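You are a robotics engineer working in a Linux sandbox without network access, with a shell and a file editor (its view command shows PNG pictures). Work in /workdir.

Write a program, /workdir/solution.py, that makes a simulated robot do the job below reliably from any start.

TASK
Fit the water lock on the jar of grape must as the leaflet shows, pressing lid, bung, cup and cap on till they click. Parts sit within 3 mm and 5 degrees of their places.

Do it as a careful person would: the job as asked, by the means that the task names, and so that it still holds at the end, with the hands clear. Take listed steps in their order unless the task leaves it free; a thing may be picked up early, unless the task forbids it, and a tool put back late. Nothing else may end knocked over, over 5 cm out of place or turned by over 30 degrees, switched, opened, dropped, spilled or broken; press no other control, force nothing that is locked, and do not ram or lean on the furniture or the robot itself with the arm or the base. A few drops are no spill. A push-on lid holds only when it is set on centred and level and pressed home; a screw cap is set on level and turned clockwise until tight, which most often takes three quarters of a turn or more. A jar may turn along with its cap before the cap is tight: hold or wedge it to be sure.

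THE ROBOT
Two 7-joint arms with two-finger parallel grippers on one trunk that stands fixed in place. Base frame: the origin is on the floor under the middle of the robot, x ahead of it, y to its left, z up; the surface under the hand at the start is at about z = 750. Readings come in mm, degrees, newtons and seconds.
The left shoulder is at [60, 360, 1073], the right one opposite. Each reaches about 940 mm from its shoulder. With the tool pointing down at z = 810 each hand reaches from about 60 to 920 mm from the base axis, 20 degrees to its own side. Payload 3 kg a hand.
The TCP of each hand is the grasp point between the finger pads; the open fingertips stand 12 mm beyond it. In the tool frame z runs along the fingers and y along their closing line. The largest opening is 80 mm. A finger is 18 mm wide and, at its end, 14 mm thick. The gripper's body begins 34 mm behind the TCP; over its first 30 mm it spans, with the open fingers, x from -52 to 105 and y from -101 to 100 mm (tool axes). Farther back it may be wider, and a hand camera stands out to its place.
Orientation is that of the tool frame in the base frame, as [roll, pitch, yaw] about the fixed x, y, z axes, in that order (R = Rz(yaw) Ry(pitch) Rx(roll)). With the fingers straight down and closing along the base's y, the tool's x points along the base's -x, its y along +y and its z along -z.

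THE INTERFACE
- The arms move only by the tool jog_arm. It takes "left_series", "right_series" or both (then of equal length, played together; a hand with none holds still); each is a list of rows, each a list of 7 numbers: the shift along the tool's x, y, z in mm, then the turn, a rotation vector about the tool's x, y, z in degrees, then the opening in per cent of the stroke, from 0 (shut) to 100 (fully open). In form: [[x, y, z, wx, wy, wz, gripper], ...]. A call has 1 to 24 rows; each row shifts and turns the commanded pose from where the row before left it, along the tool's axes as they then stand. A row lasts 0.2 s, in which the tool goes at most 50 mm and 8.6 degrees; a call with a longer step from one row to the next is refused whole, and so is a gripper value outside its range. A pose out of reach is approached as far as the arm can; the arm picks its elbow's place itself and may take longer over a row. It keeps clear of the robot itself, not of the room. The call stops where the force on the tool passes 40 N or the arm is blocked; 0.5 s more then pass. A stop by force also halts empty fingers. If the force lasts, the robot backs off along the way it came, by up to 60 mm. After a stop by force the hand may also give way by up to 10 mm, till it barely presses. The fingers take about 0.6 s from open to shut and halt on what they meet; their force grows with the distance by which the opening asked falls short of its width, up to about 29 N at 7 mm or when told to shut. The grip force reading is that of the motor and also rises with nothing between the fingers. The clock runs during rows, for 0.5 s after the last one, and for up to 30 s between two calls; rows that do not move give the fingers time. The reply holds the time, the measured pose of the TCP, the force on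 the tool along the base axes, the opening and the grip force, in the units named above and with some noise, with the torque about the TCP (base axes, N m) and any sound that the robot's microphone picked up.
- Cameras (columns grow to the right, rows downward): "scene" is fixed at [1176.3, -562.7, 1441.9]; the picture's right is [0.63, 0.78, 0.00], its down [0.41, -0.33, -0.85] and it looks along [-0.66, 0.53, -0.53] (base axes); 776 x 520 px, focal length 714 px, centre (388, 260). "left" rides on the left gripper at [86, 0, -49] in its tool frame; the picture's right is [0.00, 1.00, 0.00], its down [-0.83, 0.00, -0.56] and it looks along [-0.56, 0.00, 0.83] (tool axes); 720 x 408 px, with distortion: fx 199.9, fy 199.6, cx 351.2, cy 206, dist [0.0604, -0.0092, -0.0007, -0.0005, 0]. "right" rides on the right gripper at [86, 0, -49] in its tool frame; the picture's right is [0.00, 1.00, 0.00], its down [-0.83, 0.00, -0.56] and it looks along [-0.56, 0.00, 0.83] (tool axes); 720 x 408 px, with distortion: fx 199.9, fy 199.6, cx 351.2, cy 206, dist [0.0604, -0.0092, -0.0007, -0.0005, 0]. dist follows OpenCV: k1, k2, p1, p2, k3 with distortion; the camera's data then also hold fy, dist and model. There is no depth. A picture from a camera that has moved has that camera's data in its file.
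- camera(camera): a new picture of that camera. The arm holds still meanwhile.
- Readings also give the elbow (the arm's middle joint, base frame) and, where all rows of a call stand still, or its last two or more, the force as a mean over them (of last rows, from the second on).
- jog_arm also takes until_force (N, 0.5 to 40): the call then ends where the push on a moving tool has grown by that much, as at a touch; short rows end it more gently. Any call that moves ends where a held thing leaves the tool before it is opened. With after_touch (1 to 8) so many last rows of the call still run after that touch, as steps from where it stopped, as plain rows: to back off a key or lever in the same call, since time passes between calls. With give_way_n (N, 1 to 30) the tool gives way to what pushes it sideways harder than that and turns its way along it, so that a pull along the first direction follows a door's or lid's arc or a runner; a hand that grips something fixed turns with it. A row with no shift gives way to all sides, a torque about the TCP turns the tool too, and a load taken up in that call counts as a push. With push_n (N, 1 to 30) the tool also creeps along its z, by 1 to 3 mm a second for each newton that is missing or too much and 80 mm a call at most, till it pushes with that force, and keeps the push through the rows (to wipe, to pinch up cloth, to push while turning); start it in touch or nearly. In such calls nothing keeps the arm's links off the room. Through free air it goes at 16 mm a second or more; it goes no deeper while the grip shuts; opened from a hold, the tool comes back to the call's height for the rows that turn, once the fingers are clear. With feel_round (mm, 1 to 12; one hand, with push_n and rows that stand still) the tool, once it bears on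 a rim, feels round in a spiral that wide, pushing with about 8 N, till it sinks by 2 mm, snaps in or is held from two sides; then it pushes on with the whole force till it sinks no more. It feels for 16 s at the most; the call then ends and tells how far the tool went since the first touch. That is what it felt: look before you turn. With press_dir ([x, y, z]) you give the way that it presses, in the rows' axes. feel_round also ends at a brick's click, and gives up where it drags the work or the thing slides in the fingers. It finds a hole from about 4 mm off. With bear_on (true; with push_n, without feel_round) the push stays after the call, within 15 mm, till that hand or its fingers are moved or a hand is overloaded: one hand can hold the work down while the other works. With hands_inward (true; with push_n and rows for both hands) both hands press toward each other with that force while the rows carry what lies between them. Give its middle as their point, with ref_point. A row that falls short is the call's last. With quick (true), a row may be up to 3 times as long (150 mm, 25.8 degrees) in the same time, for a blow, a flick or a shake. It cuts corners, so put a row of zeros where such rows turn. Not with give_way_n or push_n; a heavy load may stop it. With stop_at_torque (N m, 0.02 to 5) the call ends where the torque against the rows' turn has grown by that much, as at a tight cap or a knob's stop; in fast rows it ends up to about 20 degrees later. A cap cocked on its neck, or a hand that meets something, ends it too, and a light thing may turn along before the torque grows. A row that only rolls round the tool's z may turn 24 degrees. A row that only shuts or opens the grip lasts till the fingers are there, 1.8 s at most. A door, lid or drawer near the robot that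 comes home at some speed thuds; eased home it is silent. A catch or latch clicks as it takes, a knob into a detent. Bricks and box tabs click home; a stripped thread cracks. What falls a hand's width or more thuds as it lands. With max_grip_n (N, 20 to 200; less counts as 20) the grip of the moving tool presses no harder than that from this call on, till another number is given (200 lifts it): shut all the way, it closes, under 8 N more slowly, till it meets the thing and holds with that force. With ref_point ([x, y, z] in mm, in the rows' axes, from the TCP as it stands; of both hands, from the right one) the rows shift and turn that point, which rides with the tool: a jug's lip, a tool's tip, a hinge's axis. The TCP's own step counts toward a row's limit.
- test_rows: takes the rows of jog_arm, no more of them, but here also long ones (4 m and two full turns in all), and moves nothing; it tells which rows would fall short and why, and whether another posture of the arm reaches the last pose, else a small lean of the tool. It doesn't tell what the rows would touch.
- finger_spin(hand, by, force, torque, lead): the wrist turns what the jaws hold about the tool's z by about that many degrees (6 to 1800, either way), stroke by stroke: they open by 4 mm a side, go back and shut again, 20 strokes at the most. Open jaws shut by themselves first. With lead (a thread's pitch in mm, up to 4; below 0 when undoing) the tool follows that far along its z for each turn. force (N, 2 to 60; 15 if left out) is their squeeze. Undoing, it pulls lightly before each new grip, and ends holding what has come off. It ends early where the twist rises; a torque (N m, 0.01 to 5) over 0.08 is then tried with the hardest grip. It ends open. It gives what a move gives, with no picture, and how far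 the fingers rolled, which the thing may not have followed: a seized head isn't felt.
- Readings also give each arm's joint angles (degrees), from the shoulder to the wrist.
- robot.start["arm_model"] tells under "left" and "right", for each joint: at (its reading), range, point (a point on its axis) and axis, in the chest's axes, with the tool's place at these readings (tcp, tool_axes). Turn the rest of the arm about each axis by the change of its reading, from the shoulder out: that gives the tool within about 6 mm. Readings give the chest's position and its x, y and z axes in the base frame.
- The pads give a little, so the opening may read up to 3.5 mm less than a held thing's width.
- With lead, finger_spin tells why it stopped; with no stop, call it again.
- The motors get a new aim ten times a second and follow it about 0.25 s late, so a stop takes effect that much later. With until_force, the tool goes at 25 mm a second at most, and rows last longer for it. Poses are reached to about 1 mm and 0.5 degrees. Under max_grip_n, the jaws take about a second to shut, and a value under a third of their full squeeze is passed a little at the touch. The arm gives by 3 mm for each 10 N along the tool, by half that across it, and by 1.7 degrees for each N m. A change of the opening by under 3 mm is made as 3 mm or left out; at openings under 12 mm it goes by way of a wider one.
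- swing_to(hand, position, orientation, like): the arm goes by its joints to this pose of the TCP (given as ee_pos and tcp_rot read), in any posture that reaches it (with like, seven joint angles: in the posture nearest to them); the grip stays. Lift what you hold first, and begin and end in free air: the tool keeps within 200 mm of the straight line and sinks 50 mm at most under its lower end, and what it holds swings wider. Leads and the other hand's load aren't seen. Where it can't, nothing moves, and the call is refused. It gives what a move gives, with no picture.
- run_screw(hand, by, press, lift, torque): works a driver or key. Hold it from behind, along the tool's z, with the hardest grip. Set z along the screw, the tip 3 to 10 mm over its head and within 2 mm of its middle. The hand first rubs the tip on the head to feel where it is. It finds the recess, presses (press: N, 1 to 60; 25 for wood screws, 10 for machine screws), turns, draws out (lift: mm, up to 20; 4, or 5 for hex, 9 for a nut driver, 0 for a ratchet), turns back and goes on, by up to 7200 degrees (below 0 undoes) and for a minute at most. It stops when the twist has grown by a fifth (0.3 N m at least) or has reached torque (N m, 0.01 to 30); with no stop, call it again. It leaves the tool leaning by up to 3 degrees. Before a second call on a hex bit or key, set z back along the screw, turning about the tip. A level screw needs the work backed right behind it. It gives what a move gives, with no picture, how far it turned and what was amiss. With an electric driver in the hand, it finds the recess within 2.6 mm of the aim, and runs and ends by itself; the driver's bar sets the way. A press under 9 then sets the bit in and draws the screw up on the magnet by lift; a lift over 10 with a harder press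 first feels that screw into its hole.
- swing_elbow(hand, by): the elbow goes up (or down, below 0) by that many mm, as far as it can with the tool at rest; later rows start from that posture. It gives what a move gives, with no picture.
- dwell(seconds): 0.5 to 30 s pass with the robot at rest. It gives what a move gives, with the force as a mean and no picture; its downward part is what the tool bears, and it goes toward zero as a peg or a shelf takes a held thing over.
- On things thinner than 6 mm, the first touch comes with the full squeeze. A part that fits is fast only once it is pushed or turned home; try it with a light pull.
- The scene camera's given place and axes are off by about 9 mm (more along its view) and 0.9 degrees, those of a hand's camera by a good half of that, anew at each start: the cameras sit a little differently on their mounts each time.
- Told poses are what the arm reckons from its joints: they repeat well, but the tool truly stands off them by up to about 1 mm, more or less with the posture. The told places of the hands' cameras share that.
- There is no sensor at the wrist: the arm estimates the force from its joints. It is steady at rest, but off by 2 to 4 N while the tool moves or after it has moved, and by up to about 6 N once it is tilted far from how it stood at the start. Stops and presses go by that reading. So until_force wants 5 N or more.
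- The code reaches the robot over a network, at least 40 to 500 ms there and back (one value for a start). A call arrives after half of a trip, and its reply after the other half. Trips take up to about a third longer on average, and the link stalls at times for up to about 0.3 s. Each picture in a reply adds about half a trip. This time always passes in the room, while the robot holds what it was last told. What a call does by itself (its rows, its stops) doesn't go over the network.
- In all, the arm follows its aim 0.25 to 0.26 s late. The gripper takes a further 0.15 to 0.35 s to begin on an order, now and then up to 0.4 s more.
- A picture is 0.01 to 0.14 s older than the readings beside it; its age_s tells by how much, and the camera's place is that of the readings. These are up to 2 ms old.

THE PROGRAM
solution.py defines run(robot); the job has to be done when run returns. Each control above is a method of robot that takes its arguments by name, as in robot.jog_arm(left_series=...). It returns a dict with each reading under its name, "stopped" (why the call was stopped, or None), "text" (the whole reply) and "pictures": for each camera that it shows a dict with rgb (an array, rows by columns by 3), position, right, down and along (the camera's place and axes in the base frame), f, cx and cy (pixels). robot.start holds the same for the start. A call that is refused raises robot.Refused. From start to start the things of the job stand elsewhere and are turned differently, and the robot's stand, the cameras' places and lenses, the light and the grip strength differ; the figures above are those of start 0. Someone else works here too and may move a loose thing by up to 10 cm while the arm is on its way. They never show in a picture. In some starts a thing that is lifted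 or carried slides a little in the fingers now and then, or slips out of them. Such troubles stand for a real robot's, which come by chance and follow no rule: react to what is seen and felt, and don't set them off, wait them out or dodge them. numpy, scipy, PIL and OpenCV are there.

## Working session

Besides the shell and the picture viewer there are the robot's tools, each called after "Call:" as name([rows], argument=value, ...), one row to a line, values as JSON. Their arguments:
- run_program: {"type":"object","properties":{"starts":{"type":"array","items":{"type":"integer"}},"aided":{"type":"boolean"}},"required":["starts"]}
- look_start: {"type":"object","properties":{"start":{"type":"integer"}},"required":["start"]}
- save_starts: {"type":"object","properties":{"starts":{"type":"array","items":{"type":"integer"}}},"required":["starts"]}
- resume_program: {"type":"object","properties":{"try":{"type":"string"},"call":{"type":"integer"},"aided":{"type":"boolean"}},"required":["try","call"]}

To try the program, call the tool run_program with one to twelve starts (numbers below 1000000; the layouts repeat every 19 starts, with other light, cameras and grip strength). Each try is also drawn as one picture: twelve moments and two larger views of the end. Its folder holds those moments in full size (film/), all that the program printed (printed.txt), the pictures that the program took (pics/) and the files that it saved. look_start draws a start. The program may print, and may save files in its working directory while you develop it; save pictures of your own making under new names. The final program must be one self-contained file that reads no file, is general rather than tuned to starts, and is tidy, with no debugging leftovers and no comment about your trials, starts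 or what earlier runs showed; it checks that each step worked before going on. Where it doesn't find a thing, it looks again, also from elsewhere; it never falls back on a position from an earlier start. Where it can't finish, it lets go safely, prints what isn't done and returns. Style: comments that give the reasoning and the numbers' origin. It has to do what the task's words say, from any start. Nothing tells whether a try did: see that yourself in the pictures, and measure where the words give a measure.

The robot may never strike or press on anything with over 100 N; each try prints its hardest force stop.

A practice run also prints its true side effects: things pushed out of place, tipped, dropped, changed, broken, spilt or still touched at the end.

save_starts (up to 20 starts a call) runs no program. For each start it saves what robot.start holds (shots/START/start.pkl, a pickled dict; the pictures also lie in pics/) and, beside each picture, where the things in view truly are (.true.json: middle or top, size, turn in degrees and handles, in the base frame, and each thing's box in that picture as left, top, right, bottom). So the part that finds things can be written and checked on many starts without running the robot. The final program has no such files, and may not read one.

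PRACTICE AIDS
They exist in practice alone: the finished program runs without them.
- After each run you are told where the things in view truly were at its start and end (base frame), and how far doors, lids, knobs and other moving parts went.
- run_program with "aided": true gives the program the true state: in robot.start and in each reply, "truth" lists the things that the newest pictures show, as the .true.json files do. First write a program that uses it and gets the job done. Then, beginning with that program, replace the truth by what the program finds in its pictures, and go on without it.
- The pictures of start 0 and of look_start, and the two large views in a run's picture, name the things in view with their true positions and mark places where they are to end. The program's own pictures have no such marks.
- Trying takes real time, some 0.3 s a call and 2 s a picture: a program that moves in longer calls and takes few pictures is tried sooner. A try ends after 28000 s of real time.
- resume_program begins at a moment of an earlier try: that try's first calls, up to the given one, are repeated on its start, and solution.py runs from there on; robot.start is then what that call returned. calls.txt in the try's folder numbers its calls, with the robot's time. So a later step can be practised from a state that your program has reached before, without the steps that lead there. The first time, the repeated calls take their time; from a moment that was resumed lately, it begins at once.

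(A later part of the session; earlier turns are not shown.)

```bash
cd /workdir/dev; cat p1.py p2.py
```

```text
"""Fit the water lock on the jar of grape must.

The leaflet's order: lid on the jar, bung into the lid's collar, the cup's stem into the bung,
bell (closed end up) into the cup, cap on the cup.  All but the bell are pressed till they click.

Every part is round, so each is modelled as a few coaxial tubes.  The same models serve to
measure a part (their edges are fitted to the hand cameras' pictures), to tell what hides what,
and to keep the hand and arm clear.  Units are mm, degrees, newtons and pixels; a pose is a
4 x 4 matrix, in the base frame unless said otherwise.
"""
import contextlib
import itertools
from collections import namedtuple

import cv2
import numpy as np
from scipy import linalg, ndimage
from scipy.spatial.transform import Rotation

# ------------------------------------------------------------------------------------ geometry

X, Y, Z = np.eye(3)


def unit(v):
    return v / np.maximum(np.linalg.norm(v, axis=-1, keepdims=True), 1e-9)


def pose(rotation=np.eye(3), position=(0, 0, 0)):
    rotation, position = np.asarray(rotation, float), np.asarray(position, float)
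    T = np.zeros(np.broadcast_shapes(rotation.shape[:-2], position.shape[:-1]) + (4, 4))
    T[..., :3, :3], T[..., :3, 3], T[..., 3, 3] = rotation, position, 1
    return T


def shift(v):
    return pose(position=v)


def turn(axis, degrees):
    """The pose that turns about an axis through the origin; degrees may be an array."""
    angle = np.radians(np.asarray(degrees, float))[..., None, None]
    K = np.cross(np.eye(3), axis)
    return pose(np.eye(3) + np.sin(angle) * K + (1 - np.cos(angle)) * (K @ K))


def moved(T, v):
    """T shifted by v along the base's axes."""
    return shift(v) @ T


def apply(T, points):
    return points @ np.swapaxes(T[..., :3, :3], -1, -2) + T[..., None, :3, 3]


inv = np.linalg.inv


def angle_between(a, b):
    return np.degrees(np.arccos(np.clip(np.sum(unit(a) * unit(b), -1), -1, 1)))


def axis_pose(position, axis):
    """A pose whose z is the given axis and whose y is level."""
    z = unit(np.asarray(axis, float))
    y = unit(np.cross(Z, z)) if abs(z[2]) < 0.9999 else unit(np.cross(z, X))
    return pose(np.column_stack([np.cross(y, z), y, z]), position)


def tool_down(yaw, tilt):
    """Fingers down, camera toward the robot at yaw 0; a tilt above 0 lowers the camera's side."""
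    return turn(Z, yaw) @ pose(np.diag([-1.0, 1, -1])) @ turn(Y, -np.asarray(tilt, float))


def blend(A, B, count):
    """count poses evenly along the straight way from A (left out) to B."""
    u = np.arange(1, count + 1)[:, None] / count
    w = Rotation.from_matrix(A[:3, :3].T @ B[:3, :3]).as_rotvec()
    return pose(A[:3, :3] @ Rotation.from_rotvec(u * w).as_matrix(),
                A[:3, 3] + u * (B[:3, 3] - A[:3, 3]))


def gap_between(A, B):
    """How far two poses lie apart: (mm, degrees)."""
    return (np.linalg.norm(A[:3, 3] - B[:3, 3]),
            np.degrees(Rotation.from_matrix(A[:3, :3].T @ B[:3, :3]).magnitude()))


def ring(radius, z, count=16):
    a = np.linspace(0, 2 * np.pi, count, endpoint=False)
    return np.column_stack([radius * np.cos(a), radius * np.sin(a), np.full(count, z)])


def disc(radius, z):
    return np.vstack([ring(radius * k / 3, z, 6 * k) for k in (1, 2, 3)])
# -------------------------------------------------------------------------------------- things

TABLE = 750.0                # the task's height of the work surface
BOARD = TABLE + 8            # top of the wine board

# Tubes as (inner radius, outer radius, from, to) up the part's own axis, as the part sits in the
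# finished lock.  The sizes were measured in close pictures and with the jaws.
TUBES = {
    "jar": [(0, 56, 0, 128), (0, 50, 128, 142), (0, 41, 142, 165)],
    "lid": [(41.5, 44.6, 0, 10), (13, 44.6, 10, 12.5), (13, 19, 12.5, 29)],
    "bung": [(4.9, 12.55, 0, 13.7), (4.9, 17, 13.7, 26)],
    "cup": [(0, 4.2, 0, 26), (0, 20.7, 26, 29), (19.5, 20.7, 29, 81)],
    "bell": [(9.7, 11.25, 0, 38), (0, 11.25, 38, 40)],
    "cap": [(21.7, 24, 0, 11), (0, 24, 11, 14)],
    "holder": [(5.5, 18, 0, 28)],
}
# Dark lines as (radius, height): the glass jar's rim and the clear cup's fill line.
LINES = {"jar": [(38.9, 166)], "cup": [(20.8, 54)]}
BEVEL = 0.8                  # the parts' edges are broken by about this much
# Height of each part's foot over the jar's foot when the part is home.
SEAT = {"lid": 155.0, "bung": 170.0, "cup": 171.0, "bell": 200.5, "cap": 241.0}
ORDER = list(SEAT)
# The band that the jaws take, as (radius, from, to), and the least and the wanted length of it
# on the pads.  The bell is taken by its very top: the fingers must stay out of the cup.
BAND = {"lid": (19, 13, 29, 9, 13), "bung": (17, 14, 26, 6, 9), "cup": (21, 26, 81, 12, 18),
        "bell": (11.5, 0, 40, 6, 8), "cap": (24, 0, 14, 7, 10)}


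class Round:
    """A round thing: coaxial tubes about the z of its pose T."""

    def __init__(self, name, T):
        self.name, self.T = name, T
        self.tubes = np.array(TUBES[name], float)
        self.radius, self.height = self.tubes[:, 1].max(), self.tubes[:, 3].max()

    @property
    def axis(self):
        return self.T[:3, 2]

    @property
    def middle(self):
        return self.T[:3, 3] + self.axis * self.height / 2

    @property
    def top(self):
        return self.T[:3, 3] + self.axis * self.height

    def at(self, T):
        return Round(self.name, T)

    def distance(self, points):
        """Signed distance from the thing, its hollows counted as filled."""
        p = apply(inv(self.T), points)
        r, h = np.hypot(p[..., 0], p[..., 1]), p[..., 2]
        best = np.inf
        for _, r1, h0, h1 in self.tubes:
            a, b = r - r1, np.maximum(h0 - h, h - h1)
            best = np.minimum(best, np.where((a > 0) & (b > 0), np.hypot(a, b), np.maximum(a, b)))
        return best

    def hides(self, eye, points, grow=0.0):
        """Which of the points the thing, grown by so much, hides from the eye."""
        o = apply(inv(self.T), eye[None])[0]
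        d = apply(inv(self.T), points) - o
        a = d[:, 0] ** 2 + d[:, 1] ** 2 + 1e-12
        mid = -(d[:, :2] @ o[:2]) / a
        miss = o[:2] @ o[:2] - a * mid ** 2       # squared distance of the ray from the axis
        dz = np.where(np.abs(d[:, 2]) < 1e-9, 1e-9, d[:, 2])
        hit = np.zeros(len(points), bool)
        for r0, r1, h0, h1 in self.tubes:
            ta, tb = (h0 - grow - o[2]) / dz, (h1 + grow - o[2]) / dz
            half = np.sqrt(np.maximum((r1 + grow) ** 2 - miss, 0) / a)
            t0 = np.maximum(np.maximum(np.minimum(ta, tb), mid - half), 0)
            t1 = np.minimum(np.minimum(np.maximum(ta, tb), mid + half), 1)
            bore = np.sqrt(np.maximum(max(r0 - grow, 0) ** 2 * (r0 > 0) - miss, 0) / a)
            hit |= (t1 > t0) & ((t0 < mid - bore) | (t1 > mid + bore))
        return hit

    def corners(self):
        """The convex corners of its profile: radius, height, and which way each faces in both."""
        def solid(r, h):
            return any(r0 < r < r1 and h0 < h < h1 for r0, r1, h0, h1 in self.tubes)

        return [(r, h, out, up) for r0, r1, h0, h1 in self.tubes
                for r, out in ((r0, -1), (r1, 1)) for h, up in ((h0, -1), (h1, 1))
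                if r and not solid(r - 0.01 * out, h + 0.01 * up)]

    def edges(self, eye, spacing):
        """Points on its rims, walls' outlines and dark lines; for each its direction, the shift
        to where its bevelled edge shows, and whether it is a dark line."""
        o = apply(inv(self.T), eye[None])[0]
        bare_glass = self.name == "jar"           # it has no edges to rely on
        rings = [(r, h, 0, 0) for r, h in LINES.get(self.name, [])]
        found = []
        for r, h, out, up in rings + ([] if bare_glass else self.corners()):
            radial = ring(1, 0, max(12, int(2 * np.pi * r / spacing)))
            points, along = r * radial + h * Z, np.cross(Z, radial)
            # The line of sight passes a corner where it leaves both faces on the same side.
            normal = unit(np.cross(points - o, along))
            a, b = out * np.sum(normal * radial, 1), up * normal[:, 2]
            cut = BEVEL * (a * b > 0) * np.sign(a) * np.minimum(np.abs(a), np.abs(b))
            found.append((points, along, -cut[:, None] * normal, np.full(len(a), out == 0)))
        for _, r, h0, h1 in [] if bare_glass else self.tubes:
            if np.hypot(o[0], o[1]) > 1.05 * r:
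                count = max(1, int((h1 - h0) / spacing))
                h = h0 + (np.arange(count) + 0.5) * (h1 - h0) / count
                for side in (-1, 1):
                    a = np.arctan2(o[1], o[0]) + side * np.arccos(r / np.hypot(o[0], o[1]))
                    found.append((np.outer(h, Z) + [r * np.cos(a), r * np.sin(a), 0],
                                  np.tile(Z, (count, 1)), np.zeros((count, 3)), np.zeros(count, bool)))
        points, along, inset, dark = map(np.concatenate, zip(*found))
        return apply(self.T, points), along @ self.T[:3, :3].T, inset @ self.T[:3, :3].T, dark

    def balls(self):
        """Balls (x, y, z, radius) in its own frame that cover it, for carrying it past things."""
        return np.array([[(r - 4) * np.cos(a), (r - 4) * np.sin(a), h, 7]
                         for _, r, h0, h1 in self.tubes for h in np.arange(h0 + 3, h1 + 1, 10)
                         for a in np.linspace(0, 2 * np.pi, int(r / 2) + 1, endpoint=False)])

    def lowest(self):
        """Height of its lowest point."""
        lean = np.sqrt(max(0.0, 1 - self.axis[2] ** 2))
        return self.T[2, 3] + min(h * self.axis[2] - r * lean
                                  for _, r, h0, h1 in self.tubes for h in (h0, h1))


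class Block:
    """A convex thing with flat faces: a section in x and z, drawn out along y."""

    def __init__(self, name, T, section, width):
        self.name, self.T = name, T
        self.section, self.width = np.array(section, float), width
        step = np.roll(self.section, -1, 0) - self.section
        normals = unit(np.column_stack([step[:, 1], 0 * step[:, 0], -step[:, 0]]))
        self.normals = np.vstack([normals, Y, -Y])
        self.offsets = np.r_[np.sum(normals[:, ::2] * self.section, 1), width / 2, width / 2]

    @property
    def middle(self):
        return self.T[:3, 3]

    def at(self, T):
        return Block(self.name, T, self.section, self.width)

    def distance(self, points):
        p = apply(inv(self.T), points)
        depth = p @ self.normals.T - self.offsets
        x, z, outside = p[..., 0], p[..., 2], np.inf
        for (x0, z0), (dx, dz) in zip(self.section, np.roll(self.section, -1, 0) - self.section):
            u = np.clip(((x - x0) * dx + (z - z0) * dz) / (dx * dx + dz * dz), 0, 1)
            outside = np.minimum(outside, np.hypot(x - x0 - u * dx, z - z0 - u * dz))
        outside = np.hypot(outside * (depth[..., :-2].max(-1) > 0), depth[..., -2:].max(-1).clip(0))
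        return np.where(outside > 0, outside, depth.max(-1))

    def hides(self, eye, points, grow=0.0):
        start = apply(inv(self.T), eye[None]) @ self.normals.T - self.offsets - grow
        rate = (points - eye) @ self.T[:3, :3] @ self.normals.T + 1e-12
        t = -start / rate
        return (np.where(rate < 0, t, 0).max(1).clip(0) < np.where(rate > 0, t, 1).min(1).clip(None, 1))

    def edges(self, eye, spacing):
        """Points on the outline of its first face (the board's top, the leaflet's page)."""
        (x0, z0), (x1, z1) = self.section[:2]
        w = self.width / 2
        corners = np.array([[x0, -w, z0], [x1, -w, z1], [x1, w, z1], [x0, w, z0]])
        points, along = [], []
        for a, b in zip(corners, np.roll(corners, -1, 0)):
            count = max(4, int(np.linalg.norm(b - a) / (3 * spacing)))
            points.append(a + np.outer((np.arange(count) + 0.5) / count, b - a))
            along.append(np.tile(unit(b - a), (count, 1)))
        points = apply(self.T, np.vstack(points))
        return points, np.vstack(along) @ self.T[:3, :3].T, 0 * points, np.zeros(len(points), bool)


def board_at(T):
    """The wine board: 260 x 420 x 8."""
    return Block("board", T, [(130, 8), (-130, 8), (-130, 0), (130, 0)], 420)


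def leaflet_at(T):
    """The leaflet: a leaning A3 page on a stand 193 deep and 265 high; it faces its own +x."""
    return Block("leaflet", T, [(0, 0), (-134, 265), (-193, 0)], 420)
```

```bash
cd /workdir/dev; cat p3.py p4.py
```

```text
# ---------------------------------------------------------------------------- the robot's shape

HANDS = ("left", "right")
SIDE = {"left": 1, "right": -1}
CAMERA_AT = np.array([86.0, 0, -49])            # the hand camera in the tool frame, as given
CAMERA_ALONG = unit(np.array([-0.56, 0, 0.83]))
FINGER_TIP, FINGER_HALF = 12.0, 9.0             # tips beyond the TCP; half a finger's width


def other(hand):
    return HANDS[1 - HANDS.index(hand)]


def grid_of_balls(xs, ys, zs, radius):
    return [(x, y, z, radius) for x in xs for y in ys for z in zs]


def finger_balls(gap):
    """Balls (x, y, z, radius) in the tool frame that fill both fingers at an opening."""
    one = np.array(grid_of_balls((-7.5, 0, 7.5), (1.5, 7, 12.5), (10.5, 5, -1), 2.0)
                   + grid_of_balls((-3, 3), (8,), (-6,), 7.5)
                   + grid_of_balls((-3, 3), (13,), (-15,), 8.0)
                   + grid_of_balls((-3, 3), (18,), (-26,), 9.0)) + [0, gap / 2, 0, 0]
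    return np.vstack([one, one * [1, -1, 1, 1]])


def hand_balls(hand):
    """The same for the gripper's body, camera and last wrist link, with 3 mm to spare."""
    return np.array(
        grid_of_balls((-11, 11), np.linspace(-89, 89, 11), (-47,), 16)           # body, low end
        + grid_of_balls((-16, 16), np.linspace(-85, 85, 9), (-70, -90, -108), 19)
        + grid_of_balls((-41,), (-7, 7), (-48, -64, -80), 14)                    # box on its back
        + [(90, 0, -56, 25), (70, 0, -72, 14), (55, 0, -83, 14), (40, 0, -94, 14)]    # camera
        + grid_of_balls((0,), (0,), (-128, -160, -190, -220, -250), 51)          # wrist
        + grid_of_balls((-14, 14), (SIDE[hand] * 42, SIDE[hand] * 62), (-128,), 31), float)


class Arm:
    """Kinematics of one arm from robot.start["arm_model"]; every method takes batches."""

    def __init__(self, hand, start):
        model = start["arm_model"][hand]
        chest = pose(np.array(start["chest axes"]).T, start["chest position"])
        self.hand = hand
        self.zero = np.array(model["at"])
        self.low, self.high = np.array(model["range"]).T
        self.points = apply(chest, np.array(model["point"]))
        self.axes = unit(np.array(model["axis"]) @ chest[:3, :3].T)
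        self.tool = chest @ pose(Rotation.from_matrix(np.array(model["tool_axes"]).T).as_matrix(),
                                 model["tcp"])
        self.shoulder = self.points[0]

    def forward(self, q):
        """Tool poses, and a point and the axis of each joint."""
        T, points, axes = np.tile(np.eye(4), (len(q), 1, 1)), [], []
        for j, (point, axis) in enumerate(zip(self.points, self.axes)):
            points.append(T[:, :3, :3] @ point + T[:, :3, 3])
            axes.append(T[:, :3, :3] @ axis)
            T = T @ shift(point) @ turn(axis, q[:, j] - self.zero[j]) @ shift(-point)
        return T @ self.tool, np.stack(points, 1), np.stack(axes, 1)

    def jacobian(self, q):
        """Tool poses and Jacobians; 300 mm count as much as one radian."""
        T, points, axes = self.forward(q)
        sweep = np.cross(axes, T[:, None, :3, 3] - points) / 300
        return T, np.concatenate([sweep, axes], 2).transpose(0, 2, 1)

    def solve(self, goals, q, steps=12, centre=0.0):
        """Joint angles for the goals by least joint motion from q, as the arm itself goes;
        centre also draws the joints away from their ends.  Gives them and which goals are met."""
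        q = np.array(np.broadcast_to(q, (len(goals), 7)), float)
        middle, half = (self.low + self.high) / 2, (self.high - self.low) / 2
        for step in range(steps + 1):
            T, J = self.jacobian(q)
            twist = Rotation.from_matrix(goals[:, :3, :3] @ T[:, :3, :3].transpose(0, 2, 1))
            error = np.hstack([(goals - T)[:, :3, 3] / 300, twist.as_rotvec()])
            if step == steps:
                return q, np.linalg.norm(error, axis=1) < 0.002
            pull = -centre * (step < steps - 5) * ((q - middle) / half) ** 5
            rest = error[..., None] - J @ pull[..., None]
            Jt = J.transpose(0, 2, 1)
            dq = pull + (Jt @ np.linalg.solve(J @ Jt + 1e-3 * np.eye(6), rest))[..., 0]
            dq *= np.minimum(1, 0.4 / np.abs(dq).max(1).clip(1e-9))[:, None]
            q = np.clip(q + np.degrees(dq), self.low + 4, self.high - 4)

    def seeds(self, goals, swivel):
        """Elbow-up postures that point at the goals, with the last joint turned to suit."""
        wrist = goals[:, :3, 3] - 200 * goals[:, :3, 2] - self.shoulder
        bearing = -SIDE[self.hand] * np.degrees(np.arctan2(wrist[:, 1], wrist[:, 0]))
        q = np.tile([0, 15.0, swivel, 100, 0, 65, 0], (len(goals), 1))
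        q[:, 0] = bearing - swivel
        T, _, axes = self.forward(q)
        have, want, axis = T[:, :3, 1], goals[:, :3, 1], axes[:, 6]
        roll = np.degrees(np.arctan2(np.sum(np.cross(have, want) * axis, 1), np.sum(have * want, 1)))
        middle = (self.low[6] + self.high[6]) / 2
        q[:, 6] = (roll - middle + 180) % 360 - 180 + middle
        return np.clip(q, self.low + 4, self.high - 4)

    def strain(self, q):
        """A cost that is 0 for an easy posture and grows near joint ends and singular postures."""
        room = np.minimum(q - self.low, self.high - q).min(1)
        weakest = np.linalg.svd(self.jacobian(q)[1], compute_uv=False)[:, -1]
        return 3 * np.clip(1 - room / 25, 0, 1) ** 2 + 8 * np.clip(1 - weakest / 0.3, 0, 1) ** 2

    def balls(self, q):
        """Tool poses, and balls that cover the links from the wrist to the shoulder."""
        T, points, axes = self.forward(q)
        shoulder, elbow, wrist = points[:, 0], points[:, 3], points[:, 4]
        fore = axes[:, 4] * np.sign(np.sum(axes[:, 4] * (wrist - elbow), 1))[:, None]
        # The forearm bulges 130 mm to the inner side at the wrist, along the wrist's hinge.
        inner = axes[:, 5] * -SIDE[self.hand] * np.sign(self.axes[5, 1])
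        balls = [(wrist + inner * side - fore * back, radius) for side, back, radius in (
            (0, 0, 62), (45, 0, 58), (80, 0, 56), (80, 50, 54), (65, 100, 54), (45, 150, 58),
            (15, 200, 66), (0, 260, 66), (0, 320, 68), (0, 384, 72))]
        balls += [((wrist + T[:, :3, 3] - 207 * T[:, :3, 2]) / 2, 58)]
        balls += [(elbow + axes[:, 3] * side, 70) for side in (-50, 50)]
        balls += [(shoulder + u * (points[:, 2] - shoulder), 85) for u in (0, 0.33, 0.67, 1)]
        return T, np.stack([c for c, _ in balls], 1), np.array([r for _, r in balls], float)


def clearance(centres, radii, things):
    """Least distance of each batch of balls from the table and the things."""
    distance = centres[..., 2] - TABLE
    for thing in things:
        distance = np.minimum(distance, thing.distance(centres))
    return (distance - radii).min(-1)


# -------------------------------------------------------------------------------------- motion


class Trouble(Exception):
    """A step did not go as planned; the text says what was seen or felt."""


class NoWay(Trouble):
    """No clear way to a posture was found; nothing has moved."""


class Balls:
    """An obstacle made of balls: the arm that is not at work."""
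    name = "other arm"

    def __init__(self, centres, radii):
        self.centres, self.radii = centres, radii

    def distance(self, points):
        squares = (np.sum(points ** 2, -1)[..., None] - 2 * points @ self.centres.T
                   + np.sum(self.centres ** 2, -1))
        return (np.sqrt(squares.clip(0)) - self.radii).min(-1)


class Driver:
    """Moves the arms and keeps the newest readings."""
    OPEN = 80.0
    # Elbow up and the hand high beside its own shoulder, out of the other arm's way.
    PARKED = np.array([-14.0, -18, 0, 122, 0, 76, -14])

    def __init__(self, robot):
        self.robot, self.now = robot, robot.start
        self.arms = {hand: Arm(hand, robot.start) for hand in HANDS}
        self.asked = {hand: min(self.gap(hand), self.OPEN) for hand in HANDS}
        self.load = dict.fromkeys(HANDS)         # the held part, posed in the tool frame
        self.clicks = 0

    # -- readings
    def tool(self, hand):
        rotation = Rotation.from_euler("xyz", self.now[hand + "_tcp_rot"], degrees=True)
        return pose(rotation.as_matrix(), self.now[hand + "_ee_pos"])

    def joints(self, hand):
        return np.array(self.now[hand + "_joint angles"])

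    def gap(self, hand):
        return self.now[hand + "_finger_gap"]

    def force(self, hand):
        return np.array(self.now[hand + "_wrist_force"])

    def call(self, control, **arguments):
        """Use one of the robot's controls, and keep its readings and what it heard."""
        try:
            reply = getattr(self.robot, control)(**arguments)
        except self.robot.Refused as refusal:
            raise Trouble(f"{control} was refused: {refusal}") from None
        if "left_ee_pos" in reply:
            self.now = reply
        # A part snaps as it goes home and pops if it comes out again.
        heard = "".join(line for line in reply["text"].splitlines() if line.startswith("heard"))
        self.clicks += heard.count("snap") - heard.count("pop")
        return reply

    # -- what is free
    def idle_arm(self, hand, parked=False):
        q = self.PARKED if parked else self.joints(other(hand))
        T, centres, radii = self.arms[other(hand)].balls(q[None])
        gripper = np.array([(0, y, z, 55) for y in (-60, 0, 60) for z in (-20, -80, -140)]
                           + [(85, 0, -60, 40), (0, 0, -200, 55), (0, 0, -250, 55)], float)
        return Balls(np.vstack([centres[0], apply(T[0], gripper[:, :3])]),
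                     np.r_[radii, gripper[:, 3]] + 15)

    @staticmethod
    def hand_room(hand, tools, things, gap, load=None):
        """Clearance of the hand, and of what it holds, at these tool poses."""
        balls = [hand_balls(hand), finger_balls(gap)]
        if load is not None:
            balls.append(load.balls())
            balls[-1][:, :3] = apply(load.T, balls[-1][:, :3])
        balls = np.vstack(balls)
        return clearance(apply(tools, balls[:, :3]), balls[:, 3], things)

    def link_room(self, hand, q, things):
        """Clearance of the arm's links, less 8 mm as the arm picks its own elbow place."""
        _, centres, radii = self.arms[hand].balls(q)
        return clearance(centres, radii + 8, things)

    def postures(self, hand, goals, things):
        """The easiest clear posture for each tool pose, and its cost (inf where there is none)."""
        arm = self.arms[hand]
        swivels = (0, -45, 45, 80)
        seeds = np.vstack([arm.seeds(goals, swivel) for swivel in swivels])
        q, met = arm.solve(np.tile(goals, (len(swivels), 1, 1)), seeds, 30, 0.15)
        cost = self.posture_cost(hand, q, met, things) + 0.3 * np.abs(q[:, 2]) / 45
        q, cost = q.reshape(len(swivels), -1, 7), cost.reshape(len(swivels), -1)
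        best, each = cost.argmin(0), np.arange(len(goals))
        return q[best, each], cost[best, each]

    def posture_cost(self, hand, q, met, things):
        room = self.link_room(hand, q, things + [self.idle_arm(hand, parked=True)])
        cost = self.arms[hand].strain(q) + np.clip(1 - room / 25, 0, 1)
        # Under 40 degrees of bend the elbow is near its stretched, singular posture.
        return np.where(met & (room > 0) & (q[:, 3] > 40), cost, np.inf)

    def follow(self, hand, q, waypoints, things):
        """Postures after straight moves through batches of tool poses, and the worst cost."""
        worst = np.zeros(len(q))
        for goals in waypoints:
            q, met = self.arms[hand].solve(goals, q, 8)
            worst = np.maximum(worst, self.posture_cost(hand, q, met, things))
        return q, worst

    # -- moves
    def jog(self, hand, rows, **options):
        for first in range(0, len(rows), 24):
            series = {hand + "_series": [[float(v) for v in row] for row in rows[first:first + 24]]}
            stopped = self.call("jog_arm", **series, **options)["stopped"]
            if stopped:
                return stopped
        return None

    def still(self, hand, count):
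        return [[0, 0, 0, 0, 0, 0, self.asked[hand] / self.OPEN * 100]] * count

    def line(self, hand, goal, step=25.0, **options):
        """Go straight to a tool pose in rows of so many mm; gives why it stopped, if it did."""
        here = self.tool(hand)
        mm, degrees = gap_between(here, goal)
        way = np.concatenate([here[None], blend(here, goal, int(max(mm / step, degrees / 5)) + 1)])
        steps = inv(way[:-1]) @ way[1:]
        turns = Rotation.from_matrix(steps[:, :3, :3]).as_rotvec(degrees=True)
        opening = self.still(hand, 1)[0][6]
        return self.jog(hand, [[*s[:3, 3], *w, opening] for s, w in zip(steps, turns)], **options)

    def settle(self, hand, goal, within=0.35):
        """Go to a tool pose in free air and work off what the joints' friction leaves over."""
        for _ in range(4):
            mm, degrees = gap_between(self.tool(hand), goal)
            if mm < within and degrees < 0.4:
                return
            if self.line(hand, goal):
                break
        if gap_between(self.tool(hand), goal)[0] > 2.5:
            raise Trouble(f"the {hand} hand did not reach its pose")

    def jaws(self, hand, gap):
        self.asked[hand] = min(gap, self.OPEN)
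        self.jog(hand, self.still(hand, 1))
        self.jog(hand, self.still(hand, 1))      # the pads spring back, and the reading with them

    def press(self, hand, newtons, rows, **options):
        """Push straight down with a force while so many rows pass."""
        down = (-Z @ self.tool(hand)[:3, :3]).tolist()
        self.jog(hand, self.still(hand, rows), push_n=newtons, press_dir=down, **options)

    def way_room(self, hand, corners, things):
        """Clearances along a way that runs straight in the joints from corner to corner."""
        q = np.vstack([np.linspace(a, b, int(np.abs(b - a).max() / 1.5) + 2)
                       for a, b in zip(corners, corners[1:])])
        things = things + [self.idle_arm(hand)]
        tools = self.arms[hand].forward(q)[0]
        return np.minimum(self.link_room(hand, q, things),
                          self.hand_room(hand, tools, things, self.gap(hand), self.load[hand]))

    def find_way(self, hand, goal, things):
        """Corners of a clear way to a posture: straight, else over raised or random ones."""
        arm, here = self.arms[hand], self.joints(hand)
        random = np.random.default_rng(0)

        def raised(q, by):
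            T = arm.forward(q[None])[0][0]
            inward = unit((arm.shoulder - T[:3, 3]) * [1, 1, 0])
            return arm.solve(moved(T, by * (Z + 0.2 * inward))[None], q)[0][0]

        def ways():
            yield []
            for a, b in ((0, 60), (60, 0), (130, 0), (0, 130), (130, 60), (60, 130), (220, 60),
                         (60, 220), (250, 250)):
                yield [raised(q, by) for q, by in ((here, a), (goal, b)) if by]
            for _ in range(60):
                a, b = (raised(q, random.uniform(0, 250)) for q in (here, goal))
                middle = (a + b) / 2 + random.normal(0, 15, 7) - [0, 15, 0, 0, 0, 0, 0]
                yield [a, np.clip(middle, arm.low + 10, arm.high - 10), b]

        best, best_score = None, -np.inf
        for between in ways():
            corners = [here] + between + [goal]
            room = self.way_room(hand, corners, things)
            # Wanted: 25 mm all the way, but no more than the ends have close to the ends.
            ramp = 2.0 * np.arange(len(room)) - 2
            wanted = np.minimum(25, np.minimum(room[0] + ramp, room[-1] + ramp[::-1]))
            score = (room - wanted).min()
            if score >= 0:
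                return corners
            if score > best_score and room.min() >= min(6, room[0] - 1, room[-1] - 1):
                best, best_score = corners, score
        if best is None:
            raise NoWay(f"the {hand} arm has no clear way")
        return best

    def travel(self, hand, goal, things):
        """Swing the arm to a posture through free air."""
        corners = self.find_way(hand, goal, things)
        for a, b in zip(corners, corners[1:]):
            # Short legs keep each swing close to the way that was checked.
            legs = int((np.abs(b - a) / [35, 35, 45, 35, 60, 45, 100]).max()) + 1
            for q in np.linspace(a, b, legs + 1)[1:]:
                T = self.arms[hand].forward(q[None])[0][0]
                angles = Rotation.from_matrix(T[:3, :3]).as_euler("xyz", degrees=True)
                stopped = self.call("swing_to", hand=hand, position=T[:3, 3].tolist(),
                                    orientation=angles.tolist(), like=q.tolist())["stopped"]
                if stopped:
                    raise Trouble(f"a swing of the {hand} arm stopped: {stopped}")

    def park(self, hand, things):
        if np.abs(self.joints(hand) - self.PARKED).max() > 6:
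            self.travel(hand, self.PARKED, things)

    def bring(self, hand, goal, things):
        """Park the other arm, then swing this one to a posture."""
        self.park(other(hand), things)
        self.travel(hand, goal, things)
```

```bash
cd /workdir/dev; cat p5.py
```

```text
# ------------------------------------------------------------------------------------ pictures


def chroma_of(rgb):
    """log(R / G) and log(B / G): free of brightness, and a colour cast only shifts them."""
    logs = np.log(rgb + 6)
    return logs[..., ::2] - logs[..., 1:2]


def ramp(value, zero, one):
    return np.clip((value - zero) / (one - zero), 0, 1)


class Lens:
    """What is learnt about one camera: how it truly sits on its mount, and its colour cast."""

    def __init__(self):
        self.error = np.eye(4)                  # the true camera in the told camera's frame
        # A hand camera is off by some 4 mm across its view, twice that along it, and 0.6 degrees.
        self.information = np.diag(1 / np.r_[4, 4, 8, np.radians([0.6] * 3)] ** 2)
        self.table_colour = None


class View:
    """One picture with its camera.  Cameras have x to the right, y down and z along the view."""

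    def __init__(self, picture, lens, tool=None, gap=80.0):
        self.rgb = picture["rgb"].astype(np.float32)
        self.smooth = cv2.GaussianBlur(self.rgb, (0, 0), 0.7)
        self.size = np.array(self.rgb.shape[1::-1])
        axes = np.column_stack([picture[key] for key in ("right", "down", "along")])
        self.told = pose(Rotation.from_matrix(axes).as_matrix(), picture["position"])
        self.focal = np.array([picture["f"], picture.get("fy", picture["f"])])
        self.centre = np.array([picture["cx"], picture["cy"]])
        self.dist = np.array(picture.get("dist", np.zeros(5)), float)
        self.lens, self.tool, self.gap = lens, tool, gap
        self.drift = np.eye(4)                  # the arm's own small error in this one posture
        self.load = []                          # what the hand holds, once that is measured
        self.cache = {}

    @property
    def camera(self):
        return self.told @ self.drift @ self.lens.error

    @property
    def eye(self):
        return self.camera[:3, 3]

    def holding(self, part):
        """A held part in the base frame.  A soft one is squashed between the pads as far as the
        opening tells; the pads' own give is some 1.7 mm of that."""
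        squash = min(1, (self.gap + 1.7) / (2 * BAND[part.name][0]))
        return part.at(self.tool @ np.diag([1, squash, 1, 1]) @ part.T)

    def to_pixels(self, p):
        """Pixels of points in the camera's frame (OpenCV's lens model)."""
        k1, k2, p1, p2, k3 = self.dist
        x, y = np.moveaxis(p[..., :2] / np.maximum(p[..., 2:], 1e-3), -1, 0)
        r2 = x * x + y * y
        # The model folds back far outside the picture, so it is cut off there.
        radial = np.where(r2 < 4.5, 1 + r2 * (k1 + r2 * (k2 + r2 * k3)), 2)
        bent = np.stack([x * radial + 2 * p1 * x * y + p2 * (r2 + 2 * x * x),
                         y * radial + 2 * p2 * x * y + p1 * (r2 + 2 * y * y)], -1)
        return np.clip(self.centre + self.focal * bent, -3000, 3000)

    def project(self, points):
        return self.to_pixels(apply(inv(self.camera), points))

    def rays(self, pixels):
        K = np.array([[self.focal[0], 0, self.centre[0]], [0, self.focal[1], self.centre[1]], Z])
        flat = cv2.undistortPoints(np.array(pixels, float).reshape(-1, 1, 2), K, self.dist)[:, 0]
        return unit(np.column_stack([flat, np.ones(len(flat))])) @ self.camera[:3, :3].T

    def on_level(self, pixels, z):
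        """Where the pixels' rays meet a level plane."""
        rays = self.rays(pixels)
        return self.eye + rays * ((z - self.eye[2]) / np.minimum(rays[:, 2], -1e-3))[:, None]

    def sample(self, image, pixels):
        """The image between its pixels; 0 outside."""
        flat = pixels.reshape(-1, 2).astype(np.float32)
        padded = np.pad(flat, ((0, -len(flat) % 512 or 512), (0, 0))).reshape(-1, 512, 2)
        values = cv2.remap(image, padded, None, cv2.INTER_LINEAR)
        return values.reshape(-1, *image.shape[2:])[:len(flat)].reshape(
            pixels.shape[:-1] + image.shape[2:])

    def free(self):
        """1 where the picture shows more than its border and the hand's own fingers and body."""
        if "free" not in self.cache:
            mask = np.zeros(self.rgb.shape[:2], np.uint8)
            mask[3:-3, 3:-3] = 1
            if self.tool is not None:
                g = self.gap / 2
                pieces = [[(x, y, -33) for x in (-30, 22) for y in (-102, 102)]
                          + [(22, y, -60) for y in (-102, 102)]]
                for s in (-1, 1):
                    pieces.append([(x, s * y, z) for x in (-9, 9) for y in (g, g + 14) for z in (12, -8)])
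                    pieces.append([(x, s * y, z) for x in (-10.5, 10.5) for y, z in (
                        (g + 4, -6), (g + 15, 0), (g + 27, -22), (g + 27, -36), (g + 3, -36))])
                for piece in pieces:
                    hull = cv2.convexHull(self.project(apply(self.tool, np.array(piece, float)))
                                          .round().astype(np.int32))
                    cv2.fillConvexPoly(mask, hull, 0)
                    cv2.polylines(mask, [hull], True, 0, 5)
            self.cache["free"] = mask.astype(np.float32)
        return self.cache["free"]

    def sees(self, points, things=(), grow=2.0):
        """Which points are in the picture and not behind the hand or one of the things."""
        seen = self.sample(self.free(), self.project(points)) > 0.9
        for thing in things:
            seen &= ~thing.hides(self.eye, points, grow)
        return seen

    def table_colour(self):
        """The median colour of the picture's bluish pixels, which the blue table outnumbers."""
        a, b = np.moveaxis(chroma_of(self.smooth), -1, 0)
        blue = (b - a > 0.2) & (b > 0) & (self.free() > 0) & (self.smooth[..., 1] > 40)
        return np.median(self.smooth[blue], 0) if blue.any() else np.array([85.0, 120, 150])

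    def colour(self):
        """Redness, blueness and log brightness of each pixel, all 0 for the table."""
        if "colour" not in self.cache:
            table = self.table_colour()
            cast = table if self.lens.table_colour is None else self.lens.table_colour
            bright = np.log((self.smooth.sum(-1) + 18) / (table.sum() + 18))
            self.cache["colour"] = (*np.moveaxis(chroma_of(self.smooth) - chroma_of(cast), -1, 0), bright)
        return self.cache["colour"]

    def tint(self, name):
        """How well each pixel has a thing's colour, 0 to 1.

        Measured (redness, blueness): table (0, 0), lid and paper (0.23, -0.18), wood (0.41, -0.48),
        must (0.65, 0.03), bung (1.2, -0.31), cap (-0.5, -0.74), bell (-0.25, 0.4), the clear cup
        (0.11, -0.09) over the table and (0.22, -0.2) over wood.  The limits lie between these."""
        if name not in self.cache:
            a, b, bright = self.colour()
            self.cache[name] = {
                "jar": lambda: ramp(a, 0.36, 0.48) * ramp(a, 0.95, 0.8) * ramp(b, -0.2, -0.08)
                * ramp(bright, -0.7, -0.5),
                "bung": lambda: ramp(a, 0.72, 0.92) * ramp(a + b, 0.3, 0.5),
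                "cap": lambda: ramp(-a - b, 0.3, 0.6) * ramp(-b, 0.15, 0.35),
                "bell": lambda: ramp(b - 0.5 * a, 0.17, 0.32) * ramp(a, 0.2, 0.1),
                "lid": lambda: ramp(np.hypot(a - 0.24, b + 0.2), 0.15, 0.08) * ramp(bright, -1.3, -0.9),
                "cup": lambda: ramp(a - b, 0.06, 0.17) * ramp(a - b, 0.76, 0.54)
                * ramp(np.abs(a + b), 0.18, 0.09) * ramp(bright, -0.7, -0.4),
                "board": lambda: ramp(np.hypot(a - 0.45, b + 0.5), 0.3, 0.18),
                "table": lambda: ramp(np.hypot(a, b), 0.22, 0.12) * ramp(bright, -0.9, -0.6),
                "hole": lambda: ramp(cv2.GaussianBlur(bright, (0, 0), 4) - bright, 0.2, 0.5),
                "leaflet": lambda: ramp(np.hypot(a - 0.25, b + 0.19), 0.16, 0.09),
            }[name]().astype(np.float32)
        return self.cache[name]


# -------------------------------------------------------------------------- fitting the models


def match_edges(view, thing, things, reach):
    """Look for a thing's edges within reach pixels of where its pose puts them.

    Gives the visible edge points, their normals in the picture, how far along its normal each
    edge was found, how much each find counts (0 for none), and which points lie on the outline."""
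    eye, focal = view.eye, view.focal[0]
    mm_per_pixel = np.linalg.norm(thing.middle - eye) / focal
    points, along, inset, dark = thing.edges(eye, np.clip(2.5 * mm_per_pixel, 1.5, 5))
    keep = view.sees(points, [t for t in things if t is not thing], 1.5 * mm_per_pixel)
    keep &= ~thing.hides(eye, points, -0.2)
    points, along, inset, dark = points[keep], along[keep], inset[keep], dark[keep]
    if not len(points):
        return points, np.zeros((0, 2)), np.zeros(0), np.zeros(0), np.zeros(0, bool)
    pixels = view.project(points)
    tangent = unit(view.project(points + 0.3 * along) - pixels)
    normal = tangent[:, ::-1] * [1, -1]
    # Rays that pass the point on either side tell whether it is on the outline, and which way in.
    ahead, behind = (thing.hides(eye, eye + 3000 * view.rays(pixels + s * normal)) for s in (1, -1))
    inward = np.where(dark, 0, ahead.astype(int) - behind)

    pixels = view.project(points + inset)
    offsets = np.arange(-reach - 5, reach + 5.1, 0.5)
    across = pixels[:, None] + offsets[:, None] * normal[:, None]
    profile = np.mean([view.sample(view.smooth, across + s * tangent[:, None]) for s in (-1, 0, 1)], 0)

    def both_sides(values, by):
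        return np.roll(values, by, 1), np.roll(values, -by, 1)

    step = np.subtract(*both_sides(profile, 1))
    # Shadows and highlights are grey steps, so a change of hue counts for more.
    strength = np.sqrt(np.mean(step ** 2, -1) + 2 * np.var(step, -1))
    grey = profile.mean(-1)
    line_width = 3 if thing.name == "jar" else 1.2
    sides = both_sides(grey, int(np.clip(round(line_width / mm_per_pixel + 3), 4, 8)))
    ridge = (np.mean(sides, 0) - grey) * (np.minimum(*sides) > grey + 2)
    strength = np.where(dark[:, None], ridge / 2, strength)
    tint = view.sample(view.tint(thing.name), across)
    contrast = -inward[:, None] * np.subtract(*both_sides(tint, 4))
    trust = np.where(inward[:, None] != 0, 0.15 + contrast.clip(0), 1)
    before, after = both_sides(strength, 1)
    peak = (strength >= before) & (strength > after) & (np.abs(offsets) <= reach) & (strength > 1.5)
    score = peak * np.sqrt(strength.clip(0, 25)) * trust * np.exp(-(offsets / reach) ** 2)
    i = np.arange(len(points)), score.argmax(1)
    bend = np.minimum(before[i] + after[i] - 2 * strength[i], -1e-6)
    found = offsets[i[1]] + np.clip(0.25 * (before[i] - after[i]) / bend, -0.25, 0.25)
    weight = (score[i] > 0) * ramp(strength[i], 1, 5) * np.minimum(1, 0.25 + trust[i])
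    outline = (inward != 0) | dark
    # Inner edges have one colour on both sides and are easily mixed up: they only fine-tune.
    return points, normal, found, weight * np.where(outline, 1, 0.4 * (reach < 3)), outline


class Guess:
    """Things that move as one in a fit, and how far (mm, degrees) they may be from their poses.

    The poses of held things are in the tool frame."""

    def __init__(self, things, mm, degrees, held=False):
        self.things, self.held = list(things), held
        self.pivot = things[0].middle
        self.information = np.diag(1 / np.r_[np.broadcast_to(mm, 3),
                                             np.radians(np.broadcast_to(degrees, 3))] ** 2)
        self.change = np.zeros(6)
        self.seen, self.agreement = 0, 0.0      # outline points in view; the share that fit

    def seen_in(self, view):
        return [view.holding(thing) for thing in self.things] if self.held else self.things

    def step(self, change):
        pivot = self.pivot + self.change[:3]
        motion = shift(pivot) @ small_motion(change) @ shift(-pivot)
        self.things = [t.at(motion @ t.T) for t in self.things]
        self.change += change


def small_motion(change):
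    return pose(Rotation.from_rotvec(change[3:]).as_matrix(), change[:3])


def fit(guesses, views, others=(), reaches=(5, 3, 2, 1.5), calibrate=False):
    """Move the guesses till their edges lie on those in the views (robust least squares).

    With calibrate, the cameras' mounting errors are found as well and kept for later fits.  That
    needs views from hands that are turned differently; each may be off by the arm's own error."""
    lenses = list({id(view.lens): view.lens for view in views}.values()) if calibrate else []
    drifting = list(views) if calibrate else []
    drift_information = np.diag(np.repeat([1 / 0.4, 1 / np.radians(0.06)], 3) ** 2)
    priors = ([g.information for g in guesses] + [lens.information for lens in lenses]
              + [drift_information] * len(drifting))
    prior = linalg.block_diag(*priors)
    total = np.concatenate([g.change for g in guesses] + [np.zeros(6 * len(lenses + drifting))])
    for reach in reaches:
        rows, misses, weights, tally = [], [], [], np.zeros((len(guesses), 2))
        for v, view in enumerate(views):
            shown = [g.seen_in(view) for g in guesses]
            things = [*others, *view.load, *itertools.chain(*shown)]
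            to_camera = inv(view.camera)
            for k, guess in enumerate(guesses):
                for thing in shown[k]:
                    points, normal, found, weight, outline = match_edges(view, thing, things, reach)
                    tally[k] += outline.sum(), np.sum(outline * weight * (np.abs(found) < 1))
                    p = apply(to_camera, points)
                    # How far each point slides along its normal for a mm along the camera's axes.
                    slide = np.column_stack([np.sum((view.to_pixels(p + 0.1 * axis) - view.to_pixels(p))
                                                    * normal, 1) / 0.1 for axis in (X, Y, Z)])
                    frame = to_camera @ view.tool if guess.held else to_camera
                    own = slide @ frame[:3, :3]
                    lever = apply(inv(frame), p) - guess.pivot - guess.change[:3]
                    J = np.zeros((len(p), len(priors), 6))
                    J[:, k] = np.hstack([own, np.cross(lever, own)])
                    if calibrate:
                        of_camera = -np.hstack([slide, np.cross(p, slide)])
                        J[:, len(guesses) + lenses.index(view.lens)] = of_camera
                        J[:, len(guesses) + len(lenses) + v] = of_camera
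                    rows.append(J.reshape(len(p), len(prior)))
                    misses.append(found)
                    weights.append(weight)
        J, miss, weight = np.vstack(rows), np.concatenate(misses), np.concatenate(weights)
        change = np.zeros(len(prior))
        for scale in np.geomspace(reach, max(0.4, reach / 4), 5):
            # An edge is found to 0.3 px, but neighbours err alike: each counts as 1 px.
            w = weight / (1 + ((miss - J @ change) / scale) ** 2) ** 1.5
            information = prior + J.T @ (J * w[:, None])
            change = np.linalg.solve(information, J.T @ (w * miss) - prior @ total)
        total += change
        changes = iter(change.reshape(-1, 6))
        for guess, (seen, agreed) in zip(guesses, tally):
            guess.step(next(changes))
            guess.seen, guess.agreement = seen, agreed / max(seen, 1)
        for lens in lenses:
            lens.error = lens.error @ small_motion(next(changes))
        for view in drifting:
            view.drift = view.drift @ small_motion(next(changes))
    # The models are not exact, so a camera is never taken as known better than this.
    floor = np.diag(np.repeat([0.5, np.radians(0.1)], 3) ** 2)
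    for k, lens in enumerate(lenses, len(guesses)):
        lens.information = inv(inv(information)[6 * k:6 * k + 6, 6 * k:6 * k + 6] + floor)




def track(things, views, others, degrees):
    """Fit things at rest to the newest of some close pictures, then to all of them, which tells
    the depth.  If the things have moved, the older pictures are struck off.  Gives both guesses."""
    newest = Guess(things, (3, 3, 2), degrees)
    fit([newest], views[-1:], others, (8, 5, 3, 2))
    if np.linalg.norm(newest.change[:3]) > 3:
        del views[:-1]
    every = Guess(newest.things, (3, 3, 2), degrees)
    fit([every], views, others, (3, 2, 1.5))
    return newest, every
```

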